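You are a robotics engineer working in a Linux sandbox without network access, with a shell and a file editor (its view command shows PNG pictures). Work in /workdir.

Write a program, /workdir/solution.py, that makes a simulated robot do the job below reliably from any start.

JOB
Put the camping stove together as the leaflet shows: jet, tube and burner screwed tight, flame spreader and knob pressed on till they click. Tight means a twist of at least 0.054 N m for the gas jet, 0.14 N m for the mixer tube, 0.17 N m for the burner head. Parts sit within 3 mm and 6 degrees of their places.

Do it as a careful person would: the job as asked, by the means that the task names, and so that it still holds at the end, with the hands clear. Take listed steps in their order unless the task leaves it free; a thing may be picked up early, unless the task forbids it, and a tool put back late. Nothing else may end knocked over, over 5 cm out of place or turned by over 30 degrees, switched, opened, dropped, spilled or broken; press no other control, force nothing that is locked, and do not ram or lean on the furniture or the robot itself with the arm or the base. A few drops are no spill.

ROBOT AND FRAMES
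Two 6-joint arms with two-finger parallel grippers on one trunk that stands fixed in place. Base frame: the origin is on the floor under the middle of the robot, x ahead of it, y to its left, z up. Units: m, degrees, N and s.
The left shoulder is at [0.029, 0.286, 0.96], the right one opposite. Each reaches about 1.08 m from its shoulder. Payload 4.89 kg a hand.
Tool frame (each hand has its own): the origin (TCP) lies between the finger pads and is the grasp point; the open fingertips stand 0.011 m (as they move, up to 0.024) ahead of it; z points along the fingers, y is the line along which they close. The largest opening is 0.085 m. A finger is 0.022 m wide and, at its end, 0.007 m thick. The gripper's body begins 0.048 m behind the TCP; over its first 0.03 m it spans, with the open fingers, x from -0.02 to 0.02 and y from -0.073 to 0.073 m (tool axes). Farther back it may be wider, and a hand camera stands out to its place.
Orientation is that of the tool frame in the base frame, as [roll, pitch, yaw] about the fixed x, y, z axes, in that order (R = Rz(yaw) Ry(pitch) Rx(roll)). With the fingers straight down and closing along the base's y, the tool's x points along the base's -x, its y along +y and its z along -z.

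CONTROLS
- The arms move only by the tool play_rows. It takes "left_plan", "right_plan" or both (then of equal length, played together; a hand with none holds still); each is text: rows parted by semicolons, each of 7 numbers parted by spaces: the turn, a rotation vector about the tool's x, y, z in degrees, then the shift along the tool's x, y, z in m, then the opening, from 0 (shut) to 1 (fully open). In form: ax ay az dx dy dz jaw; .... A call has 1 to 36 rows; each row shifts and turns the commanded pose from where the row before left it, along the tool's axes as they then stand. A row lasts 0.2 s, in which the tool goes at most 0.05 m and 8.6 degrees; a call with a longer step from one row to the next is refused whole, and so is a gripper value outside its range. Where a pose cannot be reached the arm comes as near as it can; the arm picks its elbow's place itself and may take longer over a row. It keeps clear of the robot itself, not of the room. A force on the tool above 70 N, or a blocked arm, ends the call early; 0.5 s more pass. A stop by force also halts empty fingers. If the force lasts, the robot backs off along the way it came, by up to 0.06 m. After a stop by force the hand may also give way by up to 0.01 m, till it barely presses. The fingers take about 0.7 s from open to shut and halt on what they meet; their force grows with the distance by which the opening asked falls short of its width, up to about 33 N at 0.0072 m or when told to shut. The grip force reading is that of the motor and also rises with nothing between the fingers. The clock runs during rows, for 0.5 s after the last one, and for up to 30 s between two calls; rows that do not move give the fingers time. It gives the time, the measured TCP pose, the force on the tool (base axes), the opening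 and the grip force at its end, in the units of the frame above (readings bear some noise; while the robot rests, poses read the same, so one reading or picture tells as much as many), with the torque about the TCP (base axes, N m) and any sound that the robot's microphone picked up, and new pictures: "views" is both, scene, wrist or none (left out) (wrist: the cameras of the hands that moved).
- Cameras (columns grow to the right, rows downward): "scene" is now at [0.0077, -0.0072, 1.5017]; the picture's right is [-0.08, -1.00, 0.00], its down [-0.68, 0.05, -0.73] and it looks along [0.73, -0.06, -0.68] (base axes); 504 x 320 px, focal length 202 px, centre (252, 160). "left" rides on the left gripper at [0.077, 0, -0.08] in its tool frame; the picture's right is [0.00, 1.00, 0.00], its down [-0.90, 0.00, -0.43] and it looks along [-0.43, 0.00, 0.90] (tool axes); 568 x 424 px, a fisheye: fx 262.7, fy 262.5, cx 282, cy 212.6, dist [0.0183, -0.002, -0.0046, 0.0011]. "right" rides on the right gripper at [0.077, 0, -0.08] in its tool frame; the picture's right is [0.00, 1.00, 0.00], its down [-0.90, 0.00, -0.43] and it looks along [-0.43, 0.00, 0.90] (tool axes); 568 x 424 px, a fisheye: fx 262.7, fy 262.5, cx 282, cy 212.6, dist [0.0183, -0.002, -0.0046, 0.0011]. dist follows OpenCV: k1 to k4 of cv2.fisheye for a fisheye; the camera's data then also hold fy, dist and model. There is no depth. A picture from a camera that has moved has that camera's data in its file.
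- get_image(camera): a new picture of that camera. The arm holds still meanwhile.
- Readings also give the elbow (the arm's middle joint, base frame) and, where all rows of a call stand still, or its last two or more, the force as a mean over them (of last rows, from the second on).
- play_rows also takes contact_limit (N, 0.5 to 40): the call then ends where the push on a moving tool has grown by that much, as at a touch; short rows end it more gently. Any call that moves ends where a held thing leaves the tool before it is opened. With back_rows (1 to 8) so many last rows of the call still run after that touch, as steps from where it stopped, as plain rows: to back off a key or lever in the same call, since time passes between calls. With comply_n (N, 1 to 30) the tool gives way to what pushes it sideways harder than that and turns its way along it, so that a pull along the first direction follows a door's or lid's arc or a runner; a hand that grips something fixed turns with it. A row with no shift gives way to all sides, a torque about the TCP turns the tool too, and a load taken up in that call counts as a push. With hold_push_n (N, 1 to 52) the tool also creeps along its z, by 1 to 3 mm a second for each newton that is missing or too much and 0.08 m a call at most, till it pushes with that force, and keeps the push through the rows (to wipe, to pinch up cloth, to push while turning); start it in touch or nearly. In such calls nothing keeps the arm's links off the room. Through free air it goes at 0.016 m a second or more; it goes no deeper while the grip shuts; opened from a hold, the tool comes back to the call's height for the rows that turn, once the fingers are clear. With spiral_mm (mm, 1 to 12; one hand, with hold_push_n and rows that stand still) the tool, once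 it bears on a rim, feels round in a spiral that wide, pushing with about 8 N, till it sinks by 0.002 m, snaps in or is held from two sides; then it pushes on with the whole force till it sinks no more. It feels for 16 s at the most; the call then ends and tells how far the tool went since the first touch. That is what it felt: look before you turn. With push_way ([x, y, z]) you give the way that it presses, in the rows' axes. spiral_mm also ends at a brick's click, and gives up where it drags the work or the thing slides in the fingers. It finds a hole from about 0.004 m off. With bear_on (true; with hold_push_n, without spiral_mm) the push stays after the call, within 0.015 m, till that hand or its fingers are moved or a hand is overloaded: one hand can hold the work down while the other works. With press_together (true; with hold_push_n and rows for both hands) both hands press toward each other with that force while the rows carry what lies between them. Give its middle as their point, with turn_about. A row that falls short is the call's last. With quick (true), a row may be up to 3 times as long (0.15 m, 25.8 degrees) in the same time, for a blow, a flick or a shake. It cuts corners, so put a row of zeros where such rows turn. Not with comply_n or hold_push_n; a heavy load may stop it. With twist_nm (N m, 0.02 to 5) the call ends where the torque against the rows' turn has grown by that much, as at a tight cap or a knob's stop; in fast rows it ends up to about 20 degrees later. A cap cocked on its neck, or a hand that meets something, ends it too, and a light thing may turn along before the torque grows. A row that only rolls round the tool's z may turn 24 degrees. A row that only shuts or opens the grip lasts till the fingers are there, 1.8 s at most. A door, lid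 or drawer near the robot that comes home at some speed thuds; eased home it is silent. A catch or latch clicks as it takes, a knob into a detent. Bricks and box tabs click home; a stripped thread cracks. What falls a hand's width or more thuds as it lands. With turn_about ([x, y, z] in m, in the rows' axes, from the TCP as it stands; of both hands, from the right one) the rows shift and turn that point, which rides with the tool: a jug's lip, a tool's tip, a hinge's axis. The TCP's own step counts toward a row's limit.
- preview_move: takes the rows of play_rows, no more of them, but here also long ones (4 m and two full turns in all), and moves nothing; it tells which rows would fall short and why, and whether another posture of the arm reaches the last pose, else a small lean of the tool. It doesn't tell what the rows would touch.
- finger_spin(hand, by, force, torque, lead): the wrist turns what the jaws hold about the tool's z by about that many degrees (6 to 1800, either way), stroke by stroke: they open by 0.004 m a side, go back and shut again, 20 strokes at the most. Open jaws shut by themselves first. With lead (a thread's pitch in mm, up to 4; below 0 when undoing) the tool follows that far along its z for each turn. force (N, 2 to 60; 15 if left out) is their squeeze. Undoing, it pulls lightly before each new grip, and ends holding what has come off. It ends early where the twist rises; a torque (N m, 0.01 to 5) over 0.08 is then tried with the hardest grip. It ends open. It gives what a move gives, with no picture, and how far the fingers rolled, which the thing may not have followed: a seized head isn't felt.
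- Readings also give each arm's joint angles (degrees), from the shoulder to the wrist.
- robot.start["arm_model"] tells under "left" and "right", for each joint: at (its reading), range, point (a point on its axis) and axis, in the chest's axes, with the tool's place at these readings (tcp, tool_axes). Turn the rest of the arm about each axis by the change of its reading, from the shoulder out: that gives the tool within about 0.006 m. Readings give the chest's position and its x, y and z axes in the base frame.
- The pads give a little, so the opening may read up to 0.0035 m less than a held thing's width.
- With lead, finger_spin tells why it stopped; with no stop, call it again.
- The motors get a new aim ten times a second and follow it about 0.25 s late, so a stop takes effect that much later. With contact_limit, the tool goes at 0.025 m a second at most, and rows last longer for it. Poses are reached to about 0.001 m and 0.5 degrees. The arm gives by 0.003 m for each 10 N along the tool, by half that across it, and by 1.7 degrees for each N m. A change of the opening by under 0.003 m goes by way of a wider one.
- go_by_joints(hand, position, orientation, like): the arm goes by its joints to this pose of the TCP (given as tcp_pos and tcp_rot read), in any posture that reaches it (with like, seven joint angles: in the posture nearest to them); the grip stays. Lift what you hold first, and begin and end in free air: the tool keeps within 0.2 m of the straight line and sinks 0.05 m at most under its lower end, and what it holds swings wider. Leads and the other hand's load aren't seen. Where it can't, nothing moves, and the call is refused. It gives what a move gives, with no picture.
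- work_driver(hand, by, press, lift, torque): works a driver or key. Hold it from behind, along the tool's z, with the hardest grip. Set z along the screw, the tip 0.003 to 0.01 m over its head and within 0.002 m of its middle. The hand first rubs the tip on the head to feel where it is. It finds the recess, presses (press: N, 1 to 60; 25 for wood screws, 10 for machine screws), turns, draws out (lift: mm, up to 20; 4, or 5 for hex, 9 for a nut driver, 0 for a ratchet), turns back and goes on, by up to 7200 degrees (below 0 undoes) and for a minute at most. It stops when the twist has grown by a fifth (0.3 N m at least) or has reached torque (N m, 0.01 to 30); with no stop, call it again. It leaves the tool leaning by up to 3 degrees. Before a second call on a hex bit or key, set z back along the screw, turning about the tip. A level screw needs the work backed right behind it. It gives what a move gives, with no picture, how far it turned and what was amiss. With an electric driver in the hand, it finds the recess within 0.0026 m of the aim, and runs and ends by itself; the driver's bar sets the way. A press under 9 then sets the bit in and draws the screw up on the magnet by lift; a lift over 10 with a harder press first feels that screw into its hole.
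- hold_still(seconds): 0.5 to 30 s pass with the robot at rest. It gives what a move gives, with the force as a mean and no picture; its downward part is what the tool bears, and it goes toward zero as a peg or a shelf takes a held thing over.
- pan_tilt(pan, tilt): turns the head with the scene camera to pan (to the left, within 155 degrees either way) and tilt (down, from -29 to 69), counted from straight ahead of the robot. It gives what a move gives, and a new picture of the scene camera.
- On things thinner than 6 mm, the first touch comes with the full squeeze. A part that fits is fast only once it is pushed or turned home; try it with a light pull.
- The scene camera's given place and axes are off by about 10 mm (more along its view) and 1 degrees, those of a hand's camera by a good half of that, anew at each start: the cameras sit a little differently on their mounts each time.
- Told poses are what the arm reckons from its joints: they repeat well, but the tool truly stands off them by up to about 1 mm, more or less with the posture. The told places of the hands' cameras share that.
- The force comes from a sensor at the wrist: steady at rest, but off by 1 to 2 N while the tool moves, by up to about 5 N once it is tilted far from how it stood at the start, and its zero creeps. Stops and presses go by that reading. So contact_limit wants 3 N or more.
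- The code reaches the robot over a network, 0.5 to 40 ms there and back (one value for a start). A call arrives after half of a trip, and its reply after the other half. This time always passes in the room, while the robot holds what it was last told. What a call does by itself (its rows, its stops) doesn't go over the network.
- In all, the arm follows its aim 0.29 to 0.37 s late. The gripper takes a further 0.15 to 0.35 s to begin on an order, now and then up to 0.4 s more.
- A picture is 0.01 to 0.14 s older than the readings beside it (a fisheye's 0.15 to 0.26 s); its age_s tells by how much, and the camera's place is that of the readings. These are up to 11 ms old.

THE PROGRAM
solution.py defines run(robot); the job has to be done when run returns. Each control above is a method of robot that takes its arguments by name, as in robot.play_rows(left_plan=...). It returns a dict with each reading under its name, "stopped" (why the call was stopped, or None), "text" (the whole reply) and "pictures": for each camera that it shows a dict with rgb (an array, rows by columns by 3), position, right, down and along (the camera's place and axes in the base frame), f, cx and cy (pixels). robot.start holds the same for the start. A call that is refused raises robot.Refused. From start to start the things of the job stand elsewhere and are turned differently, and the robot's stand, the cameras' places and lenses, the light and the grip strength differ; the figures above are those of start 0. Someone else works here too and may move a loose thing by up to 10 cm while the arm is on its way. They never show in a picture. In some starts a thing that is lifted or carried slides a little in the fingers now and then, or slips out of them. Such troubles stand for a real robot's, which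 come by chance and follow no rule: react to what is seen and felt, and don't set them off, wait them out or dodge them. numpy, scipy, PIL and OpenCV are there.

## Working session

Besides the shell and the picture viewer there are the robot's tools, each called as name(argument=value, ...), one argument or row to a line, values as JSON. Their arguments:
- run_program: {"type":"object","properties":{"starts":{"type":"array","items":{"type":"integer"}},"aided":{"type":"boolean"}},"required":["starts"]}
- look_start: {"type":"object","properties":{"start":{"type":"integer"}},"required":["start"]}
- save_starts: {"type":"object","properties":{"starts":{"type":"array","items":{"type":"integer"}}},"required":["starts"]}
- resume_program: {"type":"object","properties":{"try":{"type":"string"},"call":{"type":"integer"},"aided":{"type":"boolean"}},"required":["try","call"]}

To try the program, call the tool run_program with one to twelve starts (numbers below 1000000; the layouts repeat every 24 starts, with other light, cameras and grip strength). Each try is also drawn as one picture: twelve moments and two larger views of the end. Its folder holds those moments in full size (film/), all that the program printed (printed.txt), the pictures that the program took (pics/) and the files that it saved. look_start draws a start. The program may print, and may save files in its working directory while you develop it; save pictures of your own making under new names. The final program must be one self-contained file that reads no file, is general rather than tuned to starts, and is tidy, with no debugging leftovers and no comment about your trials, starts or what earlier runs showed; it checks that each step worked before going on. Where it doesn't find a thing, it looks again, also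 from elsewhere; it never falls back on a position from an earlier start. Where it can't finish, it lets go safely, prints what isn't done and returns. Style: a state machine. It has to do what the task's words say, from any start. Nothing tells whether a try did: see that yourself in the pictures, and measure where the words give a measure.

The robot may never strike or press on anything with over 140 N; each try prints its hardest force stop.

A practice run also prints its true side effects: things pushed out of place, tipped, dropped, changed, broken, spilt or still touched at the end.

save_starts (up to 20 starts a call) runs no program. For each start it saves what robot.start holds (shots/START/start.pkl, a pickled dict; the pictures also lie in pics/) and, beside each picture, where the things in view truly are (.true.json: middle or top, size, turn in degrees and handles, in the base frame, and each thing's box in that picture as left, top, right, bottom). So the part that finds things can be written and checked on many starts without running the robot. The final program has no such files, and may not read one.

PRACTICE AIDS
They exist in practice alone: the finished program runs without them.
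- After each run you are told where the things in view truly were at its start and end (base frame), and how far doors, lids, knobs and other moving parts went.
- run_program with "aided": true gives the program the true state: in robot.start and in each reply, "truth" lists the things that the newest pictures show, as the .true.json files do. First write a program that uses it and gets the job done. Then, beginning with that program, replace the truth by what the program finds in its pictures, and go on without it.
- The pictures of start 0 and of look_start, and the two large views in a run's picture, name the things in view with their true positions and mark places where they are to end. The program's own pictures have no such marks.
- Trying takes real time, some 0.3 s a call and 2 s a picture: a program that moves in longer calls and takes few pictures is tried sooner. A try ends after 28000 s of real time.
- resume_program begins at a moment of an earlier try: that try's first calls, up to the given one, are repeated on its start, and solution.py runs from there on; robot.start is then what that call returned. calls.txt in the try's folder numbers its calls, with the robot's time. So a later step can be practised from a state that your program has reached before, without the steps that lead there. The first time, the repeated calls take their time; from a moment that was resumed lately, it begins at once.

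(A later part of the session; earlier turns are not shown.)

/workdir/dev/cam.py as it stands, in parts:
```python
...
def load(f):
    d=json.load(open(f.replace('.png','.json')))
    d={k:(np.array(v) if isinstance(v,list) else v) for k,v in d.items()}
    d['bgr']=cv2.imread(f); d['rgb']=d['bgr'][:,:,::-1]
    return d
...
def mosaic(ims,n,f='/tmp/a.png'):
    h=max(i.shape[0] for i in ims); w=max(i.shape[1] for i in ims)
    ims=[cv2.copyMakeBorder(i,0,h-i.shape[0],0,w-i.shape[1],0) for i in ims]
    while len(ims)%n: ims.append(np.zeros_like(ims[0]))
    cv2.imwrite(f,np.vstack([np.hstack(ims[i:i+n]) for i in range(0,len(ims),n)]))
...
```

run_program(
  starts=[6,7,8,9,10,12,13,14,15,16,17,18],
  aided=true,
)

```text
start 6: the program ran to its end; ended at 140 s after 107 calls; force stops 0; side effects: none; picture: runs/016_start6/film.png
truly, at the start (base frame, m): pot support middle [0.882, -0.111, 0.805], turned 180.0 degrees; pot support middle [0.882, -0.163, 0.805], turned 180.0 degrees; pot support middle [0.882, -0.215, 0.805], turned 180.0 degrees; priming dish middle [0.84, 0.329, 0.744], turned -170.0 degrees; wick ring middle [0.675, 0.2, 0.745], turned -70.0 degrees; air collar middle [0.688, 0.137, 0.754], turned -83.0 degrees; wind guard middle [0.805, 0.164, 0.76], turned 103.0 degrees; gas jet middle [0.854, 0.257, 0.749], turned 51.0 degrees; mixer tube middle [0.768, 0.289, 0.751], turned -32.0 degrees; burner head middle [0.704, -0.149, 0.766], turned 159.0 degrees; flame spreader middle [0.798, -0.287, 0.751], turned 142.0 degrees; valve knob middle [0.824, -0.187, 0.76], turned 89.0 degrees; stove base middle [0.824, 0.0, 0.77], turned -90.0 degrees; stove kit board middle [0.825, 0.0, 0.754], turned -90.0 degrees
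truly, at the end (base frame, m): pot support middle [0.882, -0.163, 0.805], turned 180.0 degrees; pot support middle [0.882, -0.215, 0.805], turned 180.0 degrees; priming dish middle [0.84, 0.329, 0.744], turned -170.0 degrees; wick ring middle [0.675, 0.2, 0.745], turned -70.0 degrees; air collar middle [0.688, 0.137, 0.754], turned -83.0 degrees; wind guard middle [0.805, 0.164, 0.76], turned 103.0 degrees; gas jet middle [0.854, 0.257, 0.749], turned 51.0 degrees; mixer tube middle [0.768, 0.289, 0.751], turned -32.0 degrees; burner head middle [0.704, -0.149, 0.766], turned 159.0 degrees; flame spreader middle [0.798, -0.287, 0.751], turned 142.0 degrees; valve knob middle [0.824, -0.187, 0.76], turned 89.0 degrees; stove base middle [0.824, 0.0, 0.77], turned -90.0 degrees; stove kit board middle [0.825, 0.0, 0.754], turned -90.0 degrees; stove leaflet middle [1.092, 0.013, 0.873], turned -84.0 degrees

start 7: the program ran to its end; ended at 143 s after 107 calls; force stops 0; side effects: none; picture: runs/016_start7/film.png
truly, at the start (base frame, m): pot support middle [0.882, -0.161, 0.805], turned 180.0 degrees; pot support middle [0.882, -0.213, 0.805], turned 180.0 degrees; pot support middle [0.882, -0.265, 0.805], turned 180.0 degrees; priming dish middle [0.821, 0.287, 0.744], turned -158.0 degrees; wick ring middle [0.93, 0.068, 0.756], turned -135.0 degrees; air collar middle [0.672, 0.096, 0.747], turned -101.0 degrees; wind guard middle [0.892, 0.173, 0.76], turned -52.0 degrees; gas jet middle [0.799, 0.244, 0.746], turned 50.0 degrees; mixer tube middle [0.862, 0.089, 0.774], turned 135.0 degrees; burner head middle [0.755, 0.089, 0.766], turned -41.0 degrees; flame spreader middle [0.7, -0.041, 0.762], turned 55.0 degrees; valve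 knob middle [0.854, -0.357, 0.749], turned -8.0 degrees; stove base middle [0.824, -0.05, 0.77], turned -90.0 degrees
truly, at the end (base frame, m): pot support middle [0.882, -0.161, 0.805], turned 180.0 degrees; pot support middle [0.882, -0.213, 0.805], turned 180.0 degrees; pot support middle [0.882, -0.265, 0.805], turned 180.0 degrees; priming dish middle [0.821, 0.287, 0.744], turned -158.0 degrees; wick ring middle [0.93, 0.068, 0.756], turned -135.0 degrees; air collar middle [0.672, 0.096, 0.747], turned -101.0 degrees; wind guard middle [0.892, 0.173, 0.76], turned -52.0 degrees; gas jet middle [0.799, 0.244, 0.746], turned 50.0 degrees; mixer tube middle [0.862, 0.089, 0.774], turned 135.0 degrees; burner head middle [0.755, 0.089, 0.766], turned -41.0 degrees; flame spreader middle [0.7, -0.041, 0.762], turned 55.0 degrees; valve knob middle [0.854, -0.357, 0.749], turned -8.0 degrees; stove base middle [0.824, -0.05, 0.77], turned -90.0 degrees; stove kit board middle [0.825, -0.05, 0.754], turned -90.0 degrees; stove leaflet middle [1.078, -0.011, 0.873], turned -90.0 degrees

start 8: the program ran to its end; ended at 144 s after 107 calls; force stops 0; side effects: none; picture: runs/016_start8/film.png
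truly, at the start (base frame, m): pot support middle [0.932, -0.211, 0.805], turned 180.0 degrees; pot support middle [0.932, -0.263, 0.805], turned 180.0 degrees; pot support middle [0.932, -0.315, 0.805], turned 180.0 degrees; priming dish middle [0.817, 0.233, 0.744], turned -107.0 degrees; wick ring middle [0.717, -0.081, 0.745], turned 123.0 degrees; air collar middle [0.962, 0.199, 0.747], turned 165.0 degrees; wind guard middle [0.809, 0.027, 0.76], turned -3.0 degrees; gas jet middle [0.863, 0.053, 0.76], turned -115.0 degrees; mixer tube middle [0.703, 0.089, 0.763], turned 175.0 degrees; burner head middle [0.914, -0.406, 0.755], turned 18.0 degrees; flame spreader middle [0.821, -0.397, 0.751], turned 111.0 degrees; valve knob middle [0.863, -0.261, 0.76], turned 58.0 degrees
truly, at the end (base frame, m): pot support middle [0.932, -0.211, 0.805], turned 180.0 degrees; pot support middle [0.932, -0.263, 0.805], turned 180.0 degrees; pot support middle [0.932, -0.315, 0.805], turned 180.0 degrees; priming dish middle [0.817, 0.233, 0.744], turned -107.0 degrees; wick ring middle [0.717, -0.081, 0.745], turned 123.0 degrees; air collar middle [0.962, 0.199, 0.747], turned 165.0 degrees; wind guard middle [0.809, 0.027, 0.76], turned -3.0 degrees; gas jet middle [0.863, 0.053, 0.76], turned -115.0 degrees; mixer tube middle [0.703, 0.089, 0.763], turned 175.0 degrees; burner head middle [0.914, -0.406, 0.755], turned 18.0 degrees; flame spreader middle [0.821, -0.397, 0.751], turned 111.0 degrees; valve knob middle [0.863, -0.261, 0.76], turned 58.0 degrees; stove base middle [0.874, -0.1, 0.77], turned -90.0 degrees; stove kit board middle [0.875, -0.1, 0.754], turned -90.0 degrees

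start 9: the program ran to its end; ended at 136 s after 107 calls; force stops 0; side effects: none; picture: runs/016_start9/film.png
truly, at the start (base frame, m): pot support middle [0.882, -0.111, 0.805], turned 180.0 degrees; pot support middle [0.882, -0.163, 0.805], turned 180.0 degrees; pot support middle [0.882, -0.215, 0.805], turned 180.0 degrees; priming dish middle [0.731, 0.26, 0.752], turned -169.0 degrees; wick ring middle [0.662, -0.183, 0.745], turned -147.0 degrees; air collar middle [0.835, 0.109, 0.758], turned 169.0 degrees; wind guard middle [0.9, 0.125, 0.76], turned -90.0 degrees; gas jet middle [0.685, 0.088, 0.746], turned -92.0 degrees; mixer tube middle [0.652, 0.191, 0.763], turned 115.0 degrees; burner head middle [0.802, -0.131, 0.766], turned 69.0 degrees; flame spreader middle [0.787, -0.263, 0.751], turned -1.0 degrees; valve knob middle [0.655, -0.003, 0.749], turned 108.0 degrees; stove base middle [0.824, 0.0, 0.77], turned -90.0 degrees; stove kit board middle [0.825, 0.0, 0.754], turned -90.0 degrees
truly, at the end (base frame, m): pot support middle [0.882, -0.111, 0.805], turned 180.0 degrees; pot support middle [0.882, -0.163, 0.805], turned 180.0 degrees; pot support middle [0.882, -0.215, 0.805], turned 180.0 degrees; priming dish middle [0.731, 0.26, 0.752], turned -169.0 degrees; wick ring middle [0.662, -0.183, 0.745], turned -147.0 degrees; air collar middle [0.835, 0.109, 0.758], turned 169.0 degrees; wind guard middle [0.9, 0.125, 0.76], turned -90.0 degrees; gas jet middle [0.685, 0.088, 0.746], turned -92.0 degrees; mixer tube middle [0.652, 0.191, 0.763], turned 115.0 degrees; burner head middle [0.802, -0.131, 0.766], turned 69.0 degrees; flame spreader middle [0.787, -0.263, 0.751], turned -1.0 degrees;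 valve knob middle [0.655, -0.003, 0.749], turned 108.0 degrees; stove base middle [0.824, 0.0, 0.77], turned -90.0 degrees; stove kit board middle [0.825, 0.0, 0.754], turned -90.0 degrees; stove leaflet middle [1.092, -0.004, 0.873], turned -84.0 degrees

start 10: the program ran to its end; ended at 139 s after 107 calls; force stops 0; side effects: none; picture: runs/016_start10/film.png
truly, at the start (base frame, m): pot support middle [0.832, -0.211, 0.805], turned 180.0 degrees; pot support middle [0.832, -0.263, 0.805], turned 180.0 degrees; pot support middle [0.832, -0.315, 0.805], turned 180.0 degrees; priming dish middle [0.617, -0.137, 0.744], turned 2.0 degrees; wick ring middle [0.773, 0.201, 0.745], turned -87.0 degrees; air collar middle [0.89, -0.101, 0.758], turned 0.0 degrees; wind guard middle [0.693, 0.199, 0.749], turned -37.0 degrees; gas jet middle [0.632, -0.001, 0.746], turned 88.0 degrees; mixer tube middle [0.901, -0.238, 0.774], turned 42.0 degrees; burner head middle [0.763, -0.233, 0.766], turned 56.0 degrees; flame spreader middle [0.668, -0.333, 0.762], turned -45.0 degrees; valve knob middle [0.743, -0.334, 0.76], turned -54.0 degrees; stove base middle [0.774, -0.1, 0.77], turned -90.0 degrees; stove kit board middle [0.775, -0.1, 0.754], turned -90.0 degrees
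truly, at the end (base frame, m): pot support middle [0.832, -0.211, 0.805], turned 180.0 degrees; pot support middle [0.832, -0.263, 0.805], turned 180.0 degrees; pot support middle [0.832, -0.315, 0.805], turned 180.0 degrees; priming dish middle [0.617, -0.137, 0.744], turned 2.0 degrees; wick ring middle [0.773, 0.201, 0.745], turned -87.0 degrees; wind guard middle [0.693, 0.199, 0.749], turned -37.0 degrees; gas jet middle [0.632, -0.001, 0.746], turned 88.0 degrees; mixer tube middle [0.901, -0.238, 0.774], turned 42.0 degrees; burner head middle [0.763, -0.233, 0.766], turned 56.0 degrees; flame spreader middle [0.668, -0.333, 0.762], turned -45.0 degrees; valve knob middle [0.743, -0.334, 0.76], turned -54.0 degrees; stove base middle [0.774, -0.1, 0.77], turned -90.0 degrees; stove kit board middle [0.775, -0.1, 0.754], turned -90.0 degrees; stove leaflet middle [1.042, -0.061, 0.873], turned -89.0 degrees

start 12: the program ran to its end; ended at 140 s after 107 calls; force stops 0; side effects: none; picture: runs/016_start12/film.png
truly, at the start (base frame, m): pot support middle [0.882, -0.161, 0.805], turned 180.0 degrees; pot support middle [0.882, -0.213, 0.805], turned 180.0 degrees; pot support middle [0.882, -0.265, 0.805], turned 180.0 degrees; priming dish middle [0.695, 0.274, 0.744], turned -64.0 degrees; wick ring middle [0.675, 0.036, 0.745], turned -19.0 degrees; air collar middle [0.687, 0.11, 0.754], turned 120.0 degrees; wind guard middle [0.86, 0.082, 0.76], turned 104.0 degrees; gas jet middle [0.76, 0.195, 0.76], turned 176.0 degrees; mixer tube middle [0.861, 0.158, 0.774], turned 82.0 degrees; burner head middle [0.799, -0.338, 0.755], turned 128.0 degrees; flame spreader middle [0.653, -0.118, 0.751], turned -139.0 degrees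; valve knob middle [0.947, -0.193, 0.76], turned 98.0 degrees; stove base middle [0.824, -0.05, 0.77], turned -90.0 degrees; stove kit board middle [0.825, -0.05, 0.754], turned -90.0 degrees
truly, at the end (base frame, m): pot support middle [0.882, -0.161, 0.805], turned 180.0 degrees; pot support middle [0.882, -0.213, 0.805], turned 180.0 degrees; pot support middle [0.882, -0.265, 0.805], turned 180.0 degrees; priming dish middle [0.695, 0.274, 0.744], turned -64.0 degrees; wick ring middle [0.675, 0.036, 0.745], turned -19.0 degrees; air collar middle [0.687, 0.11, 0.754], turned 120.0 degrees; wind guard middle [0.86, 0.082, 0.76], turned 104.0 degrees; gas jet middle [0.76, 0.195, 0.76], turned 176.0 degrees; mixer tube middle [0.861, 0.158, 0.774], turned 82.0 degrees; burner head middle [0.799, -0.338, 0.755], turned 128.0 degrees; flame spreader middle [0.653, -0.118, 0.751], turned -139.0 degrees; valve knob middle [0.947, -0.193, 0.76], turned 98.0 degrees; stove base middle [0.824, -0.05, 0.77], turned -90.0 degrees; stove kit board middle [0.825, -0.05, 0.754], turned -90.0 degrees

start 13: the program ran to its end; ended at 140 s after 107 calls; force stops 0; side effects: none; picture: runs/016_start13/film.png
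truly, at the start (base frame, m): pot support middle [0.932, -0.211, 0.805], turned 180.0 degrees; pot support middle [0.932, -0.263, 0.805], turned 180.0 degrees; pot support middle [0.932, -0.315, 0.805], turned 180.0 degrees; priming dish middle [0.8, 0.105, 0.755], turned -90.0 degrees; wick ring middle [0.748, -0.112, 0.756], turned -142.0 degrees; air collar middle [0.998, 0.116, 0.758], turned -54.0 degrees; wind guard middle [0.925, 0.18, 0.749], turned -64.0 degrees; gas jet middle [0.801, 0.11, 0.757], turned 2.0 degrees; mixer tube middle [0.946, 0.04, 0.774], turned -103.0 degrees; burner head middle [0.714, -0.011, 0.755], turned -147.0 degrees; valve knob middle [0.868, -0.345, 0.76], turned 158.0 degrees
truly, at the end (base frame, m): pot support middle [0.932, -0.211, 0.805], turned 180.0 degrees; pot support middle [0.932, -0.263, 0.805], turned 180.0 degrees; pot support middle [0.932, -0.315, 0.805], turned 180.0 degrees; priming dish middle [0.8, 0.105, 0.755], turned -90.0 degrees; wick ring middle [0.748, -0.112, 0.756], turned -142.0 degrees; air collar middle [0.998, 0.116, 0.758], turned -54.0 degrees; wind guard middle [0.925, 0.18, 0.749], turned -64.0 degrees; gas jet middle [0.801, 0.11, 0.757], turned 2.0 degrees; mixer tube middle [0.946, 0.04, 0.774], turned -103.0 degrees; burner head middle [0.714, -0.011, 0.755], turned -147.0 degrees; valve knob middle [0.868, -0.345, 0.76], turned 158.0 degrees; stove base middle [0.874, -0.1, 0.77], turned -90.0 degrees; stove leaflet middle [1.137, -0.05, 0.873], turned -88.0 degrees; stove kit board middle [0.875, -0.1, 0.754], turned -90.0 degrees

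start 14: the program ran to its end; ended at 139 s after 107 calls; force stops 0; side effects: none; picture: runs/016_start14/film.png
truly, at the start (base frame, m): pot support middle [0.832, -0.111, 0.805], turned 180.0 degrees; pot support middle [0.832, -0.163, 0.805], turned 180.0 degrees; pot support middle [0.832, -0.215, 0.805], turned 180.0 degrees; priming dish middle [0.616, 0.007, 0.744], turned 97.0 degrees; wick ring middle [0.79, 0.304, 0.745], turned -179.0 degrees; air collar middle [0.639, 0.069, 0.755], turned 121.0 degrees; wind guard middle [0.658, 0.293, 0.749], turned 146.0 degrees; gas jet middle [0.717, 0.295, 0.746], turned 22.0 degrees; mixer tube middle [0.873, 0.112, 0.774], turned 117.0 degrees; burner head middle [0.913, -0.265, 0.757], turned 159.0 degrees; flame spreader middle [0.666, -0.223, 0.762], turned -114.0 degrees; stove base middle [0.774, 0.0, 0.77], turned -90.0 degrees; stove kit board middle [0.775, 0.0, 0.754], turned -90.0 degrees
truly, at the end (base frame, m): pot support middle [0.832, -0.215, 0.805], turned 180.0 degrees; priming dish middle [0.616, 0.007, 0.744], turned 97.0 degrees; wick ring middle [0.79, 0.304, 0.745], turned -179.0 degrees; air collar middle [0.639, 0.069, 0.755], turned 121.0 degrees; wind guard middle [0.658, 0.293, 0.749], turned 146.0 degrees; gas jet middle [0.717, 0.295, 0.746], turned 22.0 degrees; mixer tube middle [0.873, 0.112, 0.774], turned 117.0 degrees; burner head middle [0.913, -0.265, 0.757], turned 159.0 degrees; flame spreader middle [0.666, -0.223, 0.762], turned -114.0 degrees; valve knob middle [0.903, -0.045, 0.76], turned 105.0 degrees; stove base middle [0.774, 0.0, 0.77], turned -90.0 degrees; stove kit board middle [0.775, 0.0, 0.754], turned -90.0 degrees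; stove leaflet middle [1.043, 0.016, 0.873], turned -89.0 degrees

start 15: the program ran to its end; ended at 141 s after 107 calls; force stops 0; side effects: none; picture: runs/016_start15/film.png
truly, at the start (base frame, m): pot support middle [0.882, -0.261, 0.805], turned 180.0 degrees; pot support middle [0.882, -0.313, 0.805], turned 180.0 degrees; pot support middle [0.882, -0.365, 0.805], turned 180.0 degrees; priming dish middle [0.676, -0.137, 0.75], turned 42.0 degrees; wick ring middle [0.752, 0.051, 0.756], turned 142.0 degrees; air collar middle [0.729, 0.149, 0.747], turned -35.0 degrees; wind guard middle [0.86, 0.132, 0.749], turned -79.0 degrees; gas jet middle [0.798, 0.079, 0.76], turned 170.0 degrees; mixer tube middle [0.771, -0.034, 0.774], turned 90.0 degrees; burner head middle [0.941, -0.157, 0.766], turned 105.0 degrees; flame spreader middle [0.671, -0.22, 0.751], turned 101.0 degrees; valve knob middle [0.727, -0.413, 0.749], turned -12.0 degrees; stove base middle [0.824, -0.15, 0.77], turned -90.0 degrees
truly, at the end (base frame, m): pot support middle [0.882, -0.261, 0.805], turned 180.0 degrees; pot support middle [0.882, -0.313, 0.805], turned 180.0 degrees; pot support middle [0.882, -0.365, 0.805], turned 180.0 degrees; priming dish middle [0.676, -0.137, 0.75], turned 42.0 degrees; wick ring middle [0.752, 0.051, 0.756], turned 142.0 degrees; air collar middle [0.729, 0.149, 0.747], turned -35.0 degrees; wind guard middle [0.86, 0.132, 0.749], turned -79.0 degrees; gas jet middle [0.798, 0.079, 0.76], turned 170.0 degrees; mixer tube middle [0.771, -0.034, 0.774], turned 90.0 degrees; burner head middle [0.941, -0.157, 0.766], turned 105.0 degrees; flame spreader middle [0.671, -0.22, 0.751], turned 101.0 degrees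; valve knob middle [0.727, -0.413, 0.749], turned -12.0 degrees; stove base middle [0.824, -0.15, 0.77], turned -90.0 degrees; stove kit board middle [0.825, -0.15, 0.754], turned -90.0 degrees

start 16: the program ran to its end; ended at 146 s after 107 calls; force stops 0; side effects: none; picture: runs/016_start16/film.png
truly, at the start (base frame, m): pot support middle [0.882, -0.111, 0.805], turned 180.0 degrees; pot support middle [0.882, -0.163, 0.805], turned 180.0 degrees; pot support middle [0.882, -0.215, 0.805], turned 180.0 degrees; priming dish middle [0.844, 0.352, 0.744], turned 51.0 degrees; wick ring middle [0.704, -0.009, 0.756], turned 119.0 degrees; air collar middle [0.83, -0.101, 0.758], turned 79.0 degrees; wind guard middle [0.728, 0.289, 0.749], turned 8.0 degrees; gas jet middle [0.681, 0.038, 0.749], turned -44.0 degrees; mixer tube middle [0.931, 0.156, 0.774], turned -132.0 degrees; burner head middle [0.858, -0.269, 0.755], turned 92.0 degrees; flame spreader middle [0.737, -0.274, 0.751], turned -52.0 degrees; valve knob middle [0.948, -0.157, 0.76], turned -143.0 degrees
truly, at the end (base frame, m): pot support middle [0.882, -0.163, 0.805], turned 180.0 degrees; pot support middle [0.882, -0.215, 0.805], turned 180.0 degrees; priming dish middle [0.844, 0.352, 0.744], turned 51.0 degrees; wick ring middle [0.704, -0.009, 0.756], turned 119.0 degrees; wind guard middle [0.728, 0.289, 0.749], turned 8.0 degrees; gas jet middle [0.681, 0.038, 0.749], turned -44.0 degrees; mixer tube middle [0.931, 0.156, 0.774], turned -132.0 degrees; burner head middle [0.858, -0.269, 0.755], turned 92.0 degrees; flame spreader middle [0.737, -0.274, 0.751], turned -52.0 degrees; valve knob middle [0.948, -0.157, 0.76], turned -143.0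 degrees; stove base middle [0.824, 0.0, 0.77], turned -90.0 degrees; stove kit board middle [0.825, 0.0, 0.754], turned -90.0 degrees; stove leaflet middle [1.087, 0.001, 0.873], turned -88.0 degrees

start 17: the program ran to its end; ended at 140 s after 107 calls; force stops 0; side effects: none; picture: runs/016_start17/film.png
truly, at the start (base frame, m): pot support middle [0.932, -0.161, 0.805], turned 180.0 degrees; pot support middle [0.932, -0.213, 0.805], turned 180.0 degrees; pot support middle [0.932, -0.265, 0.805], turned 180.0 degrees; priming dish middle [0.73, 0.033, 0.751], turned 100.0 degrees; wick ring middle [0.828, 0.231, 0.745], turned 156.0 degrees; air collar middle [0.746, -0.059, 0.758], turned 136.0 degrees; wind guard middle [0.95, 0.075, 0.76], turned -90.0 degrees; gas jet middle [0.814, 0.124, 0.76], turned 144.0 degrees; mixer tube middle [0.752, 0.243, 0.763], turned -55.0 degrees; burner head middle [0.85, -0.224, 0.766], turned 174.0 degrees; flame spreader middle [0.829, -0.355, 0.751], turned -120.0 degrees; valve knob middle [0.729, -0.16, 0.749], turned 142.0 degrees; stove base middle [0.874, -0.05, 0.77], turned -90.0 degrees; stove kit board middle [0.875, -0.05, 0.754], turned -90.0 degrees
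truly, at the end (base frame, m): pot support middle [0.932, -0.161, 0.805], turned 180.0 degrees; pot support middle [0.932, -0.213, 0.805], turned 180.0 degrees; pot support middle [0.932, -0.265, 0.805], turned 180.0 degrees; priming dish middle [0.73, 0.033, 0.751], turned 100.0 degrees; wick ring middle [0.828, 0.231, 0.745], turned 156.0 degrees; air collar middle [0.746, -0.059, 0.758], turned 136.0 degrees; wind guard middle [0.95, 0.075, 0.76], turned -90.0 degrees; gas jet middle [0.814, 0.124, 0.76], turned 144.0 degrees; mixer tube middle [0.752, 0.243, 0.763], turned -55.0 degrees; burner head middle [0.85, -0.224, 0.766], turned 174.0 degrees; flame spreader middle [0.829, -0.355, 0.751], turned -120.0 degrees; valve knob middle [0.729, -0.16, 0.749], turned 142.0 degrees; stove base middle [0.874, -0.05, 0.77], turned -90.0 degrees; stove kit board middle [0.875, -0.05, 0.754], turned -90.0 degrees; stove leaflet middle [1.145, 0.048, 0.873], turned -89.0 degrees

start 18: the program ran to its end; ended at 146 s after 107 calls; force stops 0; side effects: none; picture: runs/016_start18/film.png
truly, at the start (base frame, m): pot support middle [0.932, -0.111, 0.805], turned 180.0 degrees; pot support middle [0.932, -0.163, 0.805], turned 180.0 degrees; pot support middle [0.932, -0.215, 0.805], turned 180.0 degrees; priming dish middle [0.978, 0.207, 0.755], turned 171.0 degrees; wick ring middle [0.761, 0.147, 0.756], turned -24.0 degrees; air collar middle [0.916, 0.301, 0.747], turned 81.0 degrees; wind guard middle [0.79, 0.249, 0.76], turned 19.0 degrees; gas jet middle [0.869, 0.248, 0.76], turned 123.0 degrees; mixer tube middle [0.703, 0.163, 0.763], turned 50.0 degrees; burner head middle [0.724, -0.175, 0.757], turned -93.0 degrees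; flame spreader middle [0.842, -0.213, 0.762], turned 123.0 degrees; valve knob middle [0.965, -0.285, 0.749], turned 151.0 degrees
truly, at the end (base frame, m): pot support middle [0.932, -0.163, 0.805], turned 180.0 degrees; pot support middle [0.932, -0.215, 0.805], turned 180.0 degrees; priming dish middle [0.978, 0.207, 0.755], turned 171.0 degrees; wick ring middle [0.761, 0.147, 0.756], turned -24.0 degrees; air collar middle [0.916, 0.301, 0.747], turned 81.0 degrees; wind guard middle [0.79, 0.249, 0.76], turned 19.0 degrees; gas jet middle [0.869, 0.248, 0.76], turned 123.0 degrees; mixer tube middle [0.703, 0.163, 0.763], turned 50.0 degrees; burner head middle [0.724, -0.175, 0.757], turned -93.0 degrees; flame spreader middle [0.842, -0.213, 0.762], turned 123.0 degrees; valve knob middle [0.965, -0.285, 0.749], turned 151.0 degrees; stove base middle [0.874, 0.0, 0.77], turned -90.0 degrees; stove kit board middle [0.875, 0.0, 0.754], turned -90.0 degrees; stove leaflet middle [1.131, 0.022, 0.873], turned -88.0 degrees
```

```bash
cd /workdir; for d in $(ls -d runs/016*); do echo $d $(head -1 $d/log.txt) $(tail -1 $d/log.txt); grep -E 'TROUBLE|heard|stopped' $d/log.txt | cut -c1-200; done
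```

```text
runs/016_start10 1798057148.419363 1798057389.1045246
runs/016_start12 1798057111.4859753 1798057352.97999
runs/016_start13 1798057075.636248 1798057325.642987
runs/016_start14 1798057074.3903072 1798057308.3099356
runs/016_start15 1798057110.9991455 1798057358.4632444
runs/016_start16 1798057148.0603616 1798057385.96519
runs/016_start17 1798057074.9790432 1798057328.866601
runs/016_start18 1798057111.591319 1798057362.6770506
runs/016_start6 1798057149.4102814 1798057382.271659
runs/016_start7 1798057109.4204419 1798057356.4791472
runs/016_start8 1798057149.7218535 1798057386.7887998
runs/016_start9 1798057074.887691 1798057318.9480395
```

run_program(
  starts=[11,19,20,21,22,23],
  aided=true,
)

```text
start 11: the program ran to its end; ended at 145 s after 107 calls; force stops 0; side effects: none; picture: runs/017_start11/film.png
truly, at the start (base frame, m): pot support middle [0.882, -0.211, 0.805], turned 180.0 degrees; pot support middle [0.882, -0.263, 0.805], turned 180.0 degrees; pot support middle [0.882, -0.315, 0.805], turned 180.0 degrees; priming dish middle [0.721, 0.027, 0.755], turned 136.0 degrees; wick ring middle [0.675, -0.123, 0.745], turned 138.0 degrees; air collar middle [0.834, 0.067, 0.758], turned 0.0 degrees; wind guard middle [0.9, 0.025, 0.76], turned -90.0 degrees; gas jet middle [0.748, 0.181, 0.749], turned 30.0 degrees; mixer tube middle [0.846, 0.183, 0.763], turned -51.0 degrees; burner head middle [0.804, -0.214, 0.766], turned 26.0 degrees; flame spreader middle [0.811, -0.393, 0.751], turned 154.0 degrees; valve knob middle [0.721, -0.344, 0.76], turned 107.0 degrees; stove base middle [0.824, -0.1, 0.77], turned -90.0 degrees; stove kit board middle [0.825, -0.1, 0.754], turned -90.0 degrees
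truly, at the end (base frame, m): pot support middle [0.882, -0.211, 0.805], turned 180.0 degrees; pot support middle [0.882, -0.263, 0.805], turned 180.0 degrees; pot support middle [0.882, -0.315, 0.805], turned 180.0 degrees; priming dish middle [0.721, 0.027, 0.755], turned 136.0 degrees; wick ring middle [0.675, -0.123, 0.745], turned 138.0 degrees; air collar middle [0.834, 0.067, 0.758], turned 0.0 degrees; wind guard middle [0.9, 0.025, 0.76], turned -90.0 degrees; gas jet middle [0.748, 0.181, 0.749], turned 30.0 degrees; mixer tube middle [0.846, 0.183, 0.763], turned -51.0 degrees; burner head middle [0.804, -0.214, 0.766], turned 26.0 degrees; flame spreader middle [0.811, -0.393, 0.751], turned 154.0 degrees; valve knob middle [0.721, -0.344, 0.76], turned 107.0 degrees; stove base middle [0.824, -0.1, 0.77], turned -90.0 degrees; stove kit board middle [0.825, -0.1, 0.754], turned -90.0 degrees; stove leaflet middle [1.094, -0.105, 0.873], turned -89.0 degrees

start 19: the program ran to its end; ended at 138 s after 107 calls; force stops 0; side effects: none; picture: runs/017_start19/film.png
truly, at the start (base frame, m): pot support middle [0.882, -0.111, 0.805], turned 180.0 degrees; pot support middle [0.882, -0.163, 0.805], turned 180.0 degrees; pot support middle [0.882, -0.215, 0.805], turned 180.0 degrees; priming dish middle [0.886, 0.167, 0.755], turned -125.0 degrees; wick ring middle [0.64, -0.121, 0.745], turned -24.0 degrees; air collar middle [0.673, 0.147, 0.747], turned -22.0 degrees; wind guard middle [0.932, 0.279, 0.749], turned -47.0 degrees; gas jet middle [0.724, 0.175, 0.76], turned -13.0 degrees; mixer tube middle [0.701, 0.074, 0.774], turned 54.0 degrees; burner head middle [0.786, -0.122, 0.766], turned -132.0 degrees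; flame spreader middle [0.821, -0.295, 0.751], turned 95.0 degrees; valve knob middle [0.736, -0.196, 0.76], turned 81.0 degrees; stove base middle [0.824, 0.0, 0.77], turned -90.0 degrees; stove kit board middle [0.825, 0.0, 0.754], turned -90.0 degrees
truly, at the end (base frame, m): pot support middle [0.882, -0.163, 0.805], turned 180.0 degrees; pot support middle [0.882, -0.215, 0.805], turned 180.0 degrees; priming dish middle [0.886, 0.167, 0.755], turned -125.0 degrees; wick ring middle [0.64, -0.121, 0.745], turned -24.0 degrees; air collar middle [0.673, 0.147, 0.747], turned -22.0 degrees; wind guard middle [0.932, 0.279, 0.749], turned -47.0 degrees; gas jet middle [0.724, 0.175, 0.76], turned -13.0 degrees; mixer tube middle [0.701, 0.074, 0.774], turned 54.0 degrees; burner head middle [0.786, -0.122, 0.766], turned -132.0 degrees; flame spreader middle [0.821, -0.295, 0.751], turned 95.0 degrees; valve knob middle [0.738, -0.226, 0.76], turned 83.0 degrees; stove base middle [0.824, 0.0, 0.77], turned -90.0 degrees; stove kit board middle [0.825, 0.0, 0.754], turned -90.0 degrees; stove leaflet middle [1.091, -0.039, 0.873], turned -91.0 degrees

start 20: the program ran to its end; ended at 136 s after 107 calls; force stops 0; side effects: none; picture: runs/017_start20/film.png
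truly, at the start (base frame, m): pot support middle [0.832, -0.111, 0.805], turned 180.0 degrees; pot support middle [0.832, -0.163, 0.805], turned 180.0 degrees; pot support middle [0.832, -0.215, 0.805], turned 180.0 degrees; priming dish middle [0.638, 0.062, 0.753], turned 103.0 degrees; wick ring middle [0.827, 0.325, 0.745], turned 5.0 degrees; air collar middle [0.623, 0.183, 0.747], turned -23.0 degrees; wind guard middle [0.688, 0.221, 0.76], turned -169.0 degrees; gas jet middle [0.931, 0.256, 0.746], turned 53.0 degrees; mixer tube middle [0.892, -0.027, 0.774], turned -36.0 degrees; burner head middle [0.649, -0.17, 0.766], turned -61.0 degrees; flame spreader middle [0.901, -0.224, 0.762], turned -87.0 degrees; valve knob middle [0.801, -0.3, 0.749], turned 147.0 degrees; stove base middle [0.774, 0.0, 0.77], turned -90.0 degrees; stove kit board middle [0.775, 0.0, 0.754], turned -90.0 degrees
truly, at the end (base frame, m): pot support middle [0.832, -0.111, 0.805], turned -180.0 degrees; pot support middle [0.832, -0.215, 0.805], turned -180.0 degrees; priming dish middle [0.638, 0.062, 0.753], turned 103.0 degrees; wick ring middle [0.827, 0.325, 0.745], turned 5.0 degrees; air collar middle [0.623, 0.183, 0.747], turned -23.0 degrees; wind guard middle [0.729, 0.17, 0.76], turned -169.0 degrees; gas jet middle [0.931, 0.256, 0.746], turned 53.0 degrees; mixer tube middle [0.892, -0.027, 0.774], turned -36.0 degrees; burner head middle [0.649, -0.17, 0.766], turned -61.0 degrees; flame spreader middle [0.901, -0.224, 0.762], turned -87.0 degrees; valve knob middle [0.801, -0.3, 0.749], turned 147.0 degrees; stove base middle [0.774, 0.0, 0.77], turned -90.0 degrees; stove kit board middle [0.775, 0.0, 0.754], turned -90.0 degrees; stove leaflet middle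 [1.041, 0.01, 0.873], turned -90.0 degrees

start 21: the program ran to its end; ended at 138 s after 107 calls; force stops 0; side effects: none; picture: runs/017_start21/film.png
truly, at the start (base frame, m): pot support middle [0.832, -0.161, 0.805], turned 180.0 degrees; pot support middle [0.832, -0.213, 0.805], turned 180.0 degrees; pot support middle [0.832, -0.265, 0.805], turned 180.0 degrees; priming dish middle [0.651, 0.268, 0.744], turned 127.0 degrees; wick ring middle [0.741, 0.227, 0.745], turned -132.0 degrees; air collar middle [0.861, 0.125, 0.758], turned -78.0 degrees; wind guard middle [0.616, 0.136, 0.749], turned 11.0 degrees; gas jet middle [0.635, 0.054, 0.746], turned -108.0 degrees; mixer tube middle [0.805, 0.23, 0.763], turned -77.0 degrees; burner head middle [0.686, -0.274, 0.766], turned 63.0 degrees; flame spreader middle [0.61, -0.234, 0.751], turned -2.0 degrees; valve knob middle [0.617, -0.126, 0.749], turned 18.0 degrees; stove base middle [0.774, -0.05, 0.77], turned -90.0 degrees; stove kit board middle [0.775, -0.05, 0.754], turned -90.0 degrees
truly, at the end (base frame, m): pot support middle [0.832, -0.161, 0.805], turned 180.0 degrees; pot support middle [0.832, -0.213, 0.805], turned 180.0 degrees; pot support middle [0.832, -0.265, 0.805], turned 180.0 degrees; priming dish middle [0.651, 0.268, 0.744], turned 127.0 degrees; wick ring middle [0.741, 0.227, 0.745], turned -132.0 degrees; air collar middle [0.861, 0.125, 0.758], turned -78.0 degrees; wind guard middle [0.616, 0.136, 0.749], turned 11.0 degrees; gas jet middle [0.635, 0.054, 0.746], turned -108.0 degrees; mixer tube middle [0.805, 0.23, 0.763], turned -77.0 degrees; burner head middle [0.686, -0.274, 0.766], turned 63.0 degrees; flame spreader middle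 [0.61, -0.234, 0.751], turned -2.0 degrees; valve knob middle [0.617, -0.126, 0.749], turned 18.0 degrees; stove base middle [0.774, -0.05, 0.77], turned -90.0 degrees; stove kit board middle [0.775, -0.05, 0.754], turned -90.0 degrees

start 22: the program ran to its end; ended at 139 s after 107 calls; force stops 0; side effects: none; picture: runs/017_start22/film.png
truly, at the start (base frame, m): pot support middle [0.882, -0.161, 0.805], turned 180.0 degrees; pot support middle [0.882, -0.213, 0.805], turned 180.0 degrees; pot support middle [0.882, -0.265, 0.805], turned 180.0 degrees; priming dish middle [0.683, 0.178, 0.751], turned 84.0 degrees; wick ring middle [0.804, 0.129, 0.756], turned -37.0 degrees; air collar middle [0.868, 0.241, 0.747], turned -117.0 degrees; wind guard middle [0.907, 0.104, 0.76], turned -90.0 degrees; gas jet middle [0.861, 0.181, 0.76], turned -170.0 degrees; mixer tube middle [0.949, -0.084, 0.774], turned 1.0 degrees; burner head middle [0.817, -0.213, 0.766], turned -65.0 degrees; flame spreader middle [0.644, 0.05, 0.751], turned 136.0 degrees; valve knob middle [0.936, -0.298, 0.76], turned -122.0 degrees; stove base middle [0.824, -0.05, 0.77], turned -90.0 degrees; stove kit board middle [0.825, -0.05, 0.754], turned -90.0 degrees
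truly, at the end (base frame, m): pot support middle [0.882, -0.213, 0.805], turned 180.0 degrees; pot support middle [0.882, -0.265, 0.805], turned 180.0 degrees; priming dish middle [0.683, 0.178, 0.751], turned 84.0 degrees; wick ring middle [0.804, 0.129, 0.756], turned -37.0 degrees; air collar middle [0.868, 0.241, 0.747], turned -117.0 degrees; wind guard middle [0.907, 0.104, 0.76], turned -90.0 degrees; gas jet middle [0.861, 0.181, 0.76], turned -170.0 degrees; burner head middle [0.817, -0.213, 0.766], turned -65.0 degrees; flame spreader middle [0.644, 0.05, 0.751], turned 136.0 degrees; valve knob middle [0.936, -0.298, 0.76], turned -122.0 degrees; stove base middle [0.824, -0.05, 0.77], turned -90.0 degrees; stove kit board middle [0.825, -0.05, 0.754], turned -90.0 degrees; stove leaflet middle [1.092, -0.051, 0.873], turned -93.0 degrees

start 23: the program ran to its end; ended at 141 s after 107 calls; force stops 0; side effects: none; picture: runs/017_start23/film.png
truly, at the start (base frame, m): pot support middle [0.932, -0.211, 0.805], turned 180.0 degrees; pot support middle [0.932, -0.263, 0.805], turned 180.0 degrees; pot support middle [0.932, -0.315, 0.805], turned 180.0 degrees; priming dish middle [0.778, 0.22, 0.744], turned -178.0 degrees; wick ring middle [0.755, -0.23, 0.756], turned 137.0 degrees; air collar middle [0.972, 0.023, 0.758], turned 124.0 degrees; wind guard middle [0.941, 0.197, 0.749], turned 68.0 degrees; gas jet middle [1.01, 0.164, 0.749], turned -165.0 degrees; mixer tube middle [0.875, -0.238, 0.774], turned -38.0 degrees; burner head middle [0.975, -0.382, 0.755], turned 171.0 degrees; flame spreader middle [0.738, -0.111, 0.751], turned 139.0 degrees; valve knob middle [0.877, -0.367, 0.749], turned -133.0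 degrees
truly, at the end (base frame, m): pot support middle [0.932, -0.211, 0.805], turned 180.0 degrees; pot support middle [0.932, -0.263, 0.805], turned 180.0 degrees; pot support middle [0.932, -0.315, 0.805], turned 180.0 degrees; priming dish middle [0.778, 0.22, 0.744], turned -178.0 degrees; wick ring middle [0.755, -0.23, 0.756], turned 137.0 degrees; air collar middle [0.972, 0.023, 0.758], turned 124.0 degrees; wind guard middle [0.941, 0.197, 0.749], turned 68.0 degrees; gas jet middle [1.01, 0.164, 0.749], turned -165.0 degrees; mixer tube middle [0.875, -0.238, 0.774], turned -38.0 degrees; burner head middle [0.975, -0.382, 0.755], turned 171.0 degrees; flame spreader middle [0.738, -0.111, 0.751], turned 139.0 degrees; valve knob middle [0.877, -0.367, 0.749], turned -133.0 degrees; stove base middle [0.874, -0.1, 0.77], turned -90.0 degrees; stove kit board middle [0.875, -0.1, 0.754], turned -90.0 degrees
```

```bash
cd /workdir; cat >> dev/cam.py <<'E'
def data(s):
    f=[g for g in sorted(glob.glob(f'/workdir/runs/01[5-7]_start{s}/data.pkl'))][-1]
    d=pickle.load(open(f,'rb'))
    for c in d['shots']: c['bgr']=np.ascontiguousarray(c['rgb'][:,:,::-1])
    return d
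E
cd dev; python3 -c "
from cam import *
d=data(13)
S=[c for c in d['shots'] if c['tag']=='survey']
mosaic([c['bgr'] for c in S],4)
print({k:v for k,v in S[0].items() if k not in('rgb','bgr','truth')})
"
```

```text
{'position': array([0.8338, 0.1706, 1.0251]), 'right': array([-0.8963, -0.4436, -0.0026]), 'down': array([-0.4012,  0.8082,  0.4311]), 'along': array([-0.1891,  0.3874, -0.9023]), 'f': 262.7, 'cx': 282.0, 'cy': 212.6, 'fy': 262.5, 'dist': array([ 0.0183, -0.002 , -0.0046,  0.0011]), 'model': 'fisheye', 'age_s': 0.18, 'tcp': (array([0.7998, 0.2398, 0.9459]), array([[ 0.44307119, -0.89648097,  0.00312932],
       [-0.89648643, -0.44306849,  0.00154661],
       [ 0.        , -0.00349065, -0.99999391]])), 'width': 0.0851, 'hand': 'left', 'tag': 'survey'}
```

View /tmp/a.png

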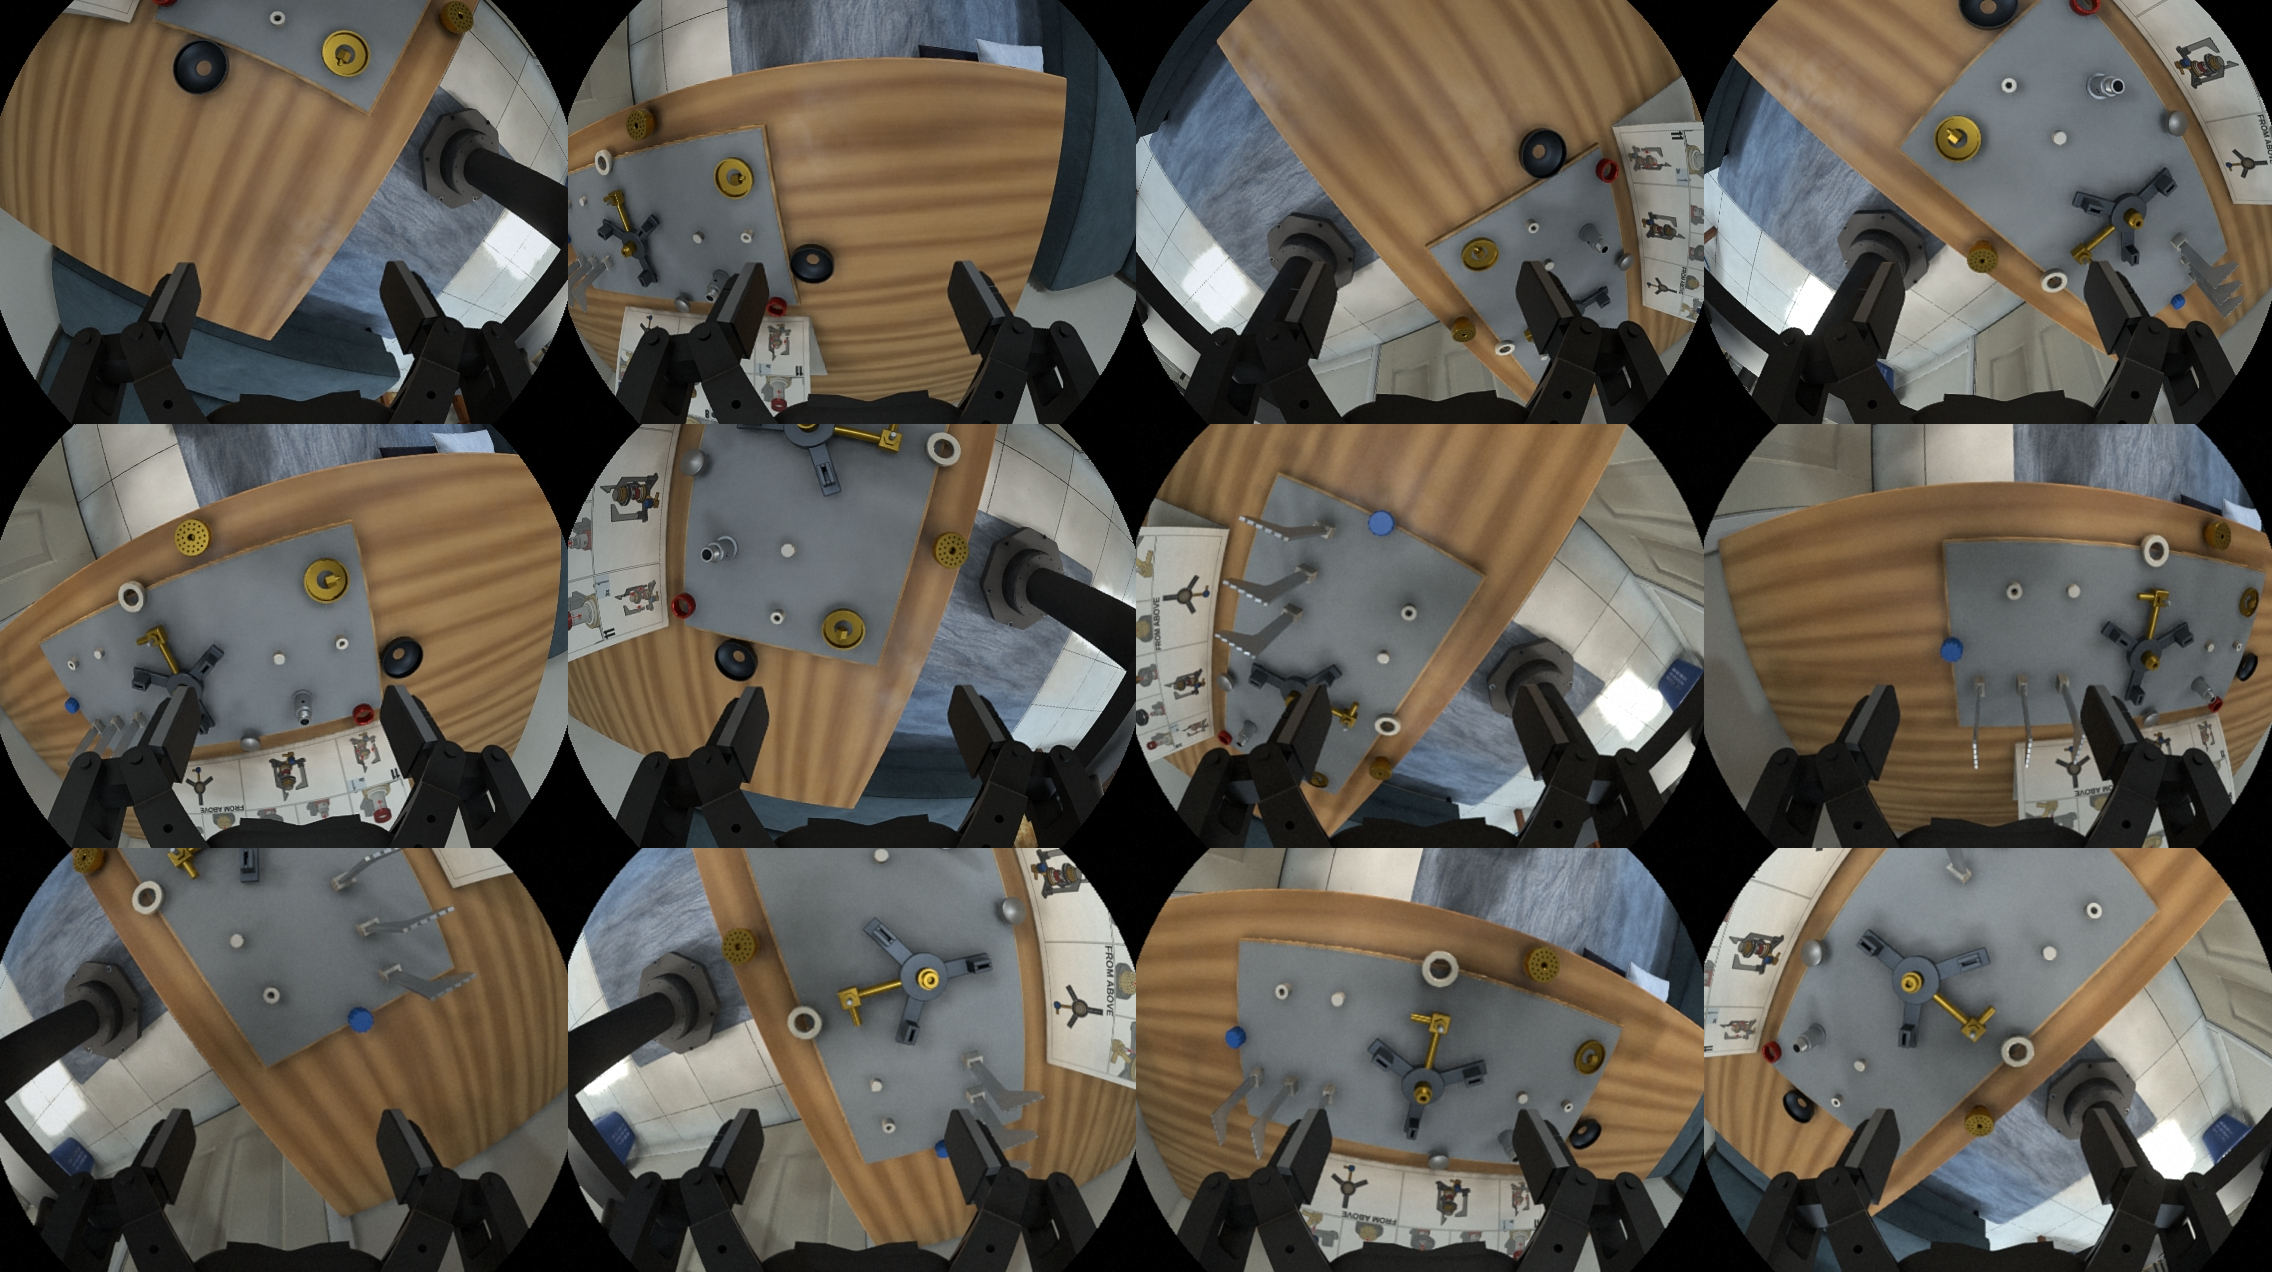

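```bash
cd /workdir/dev
python3 -c "
from cam import *
ims=[]
for s in range(24):
    d=data(s); S=[c for c in d['shots'] if c['tag']=='survey']
    m=cv2.resize(S[10 if s%2 else 4]['bgr'][:330],None,fx=.6,fy=.6,interpolation=cv2.INTER_AREA); cv2.putText(m,str(s),(3,16),0,.6,(0,255,0),2); ims.append(m)
mosaic(ims,5)
"
```

```text
(no output)
```

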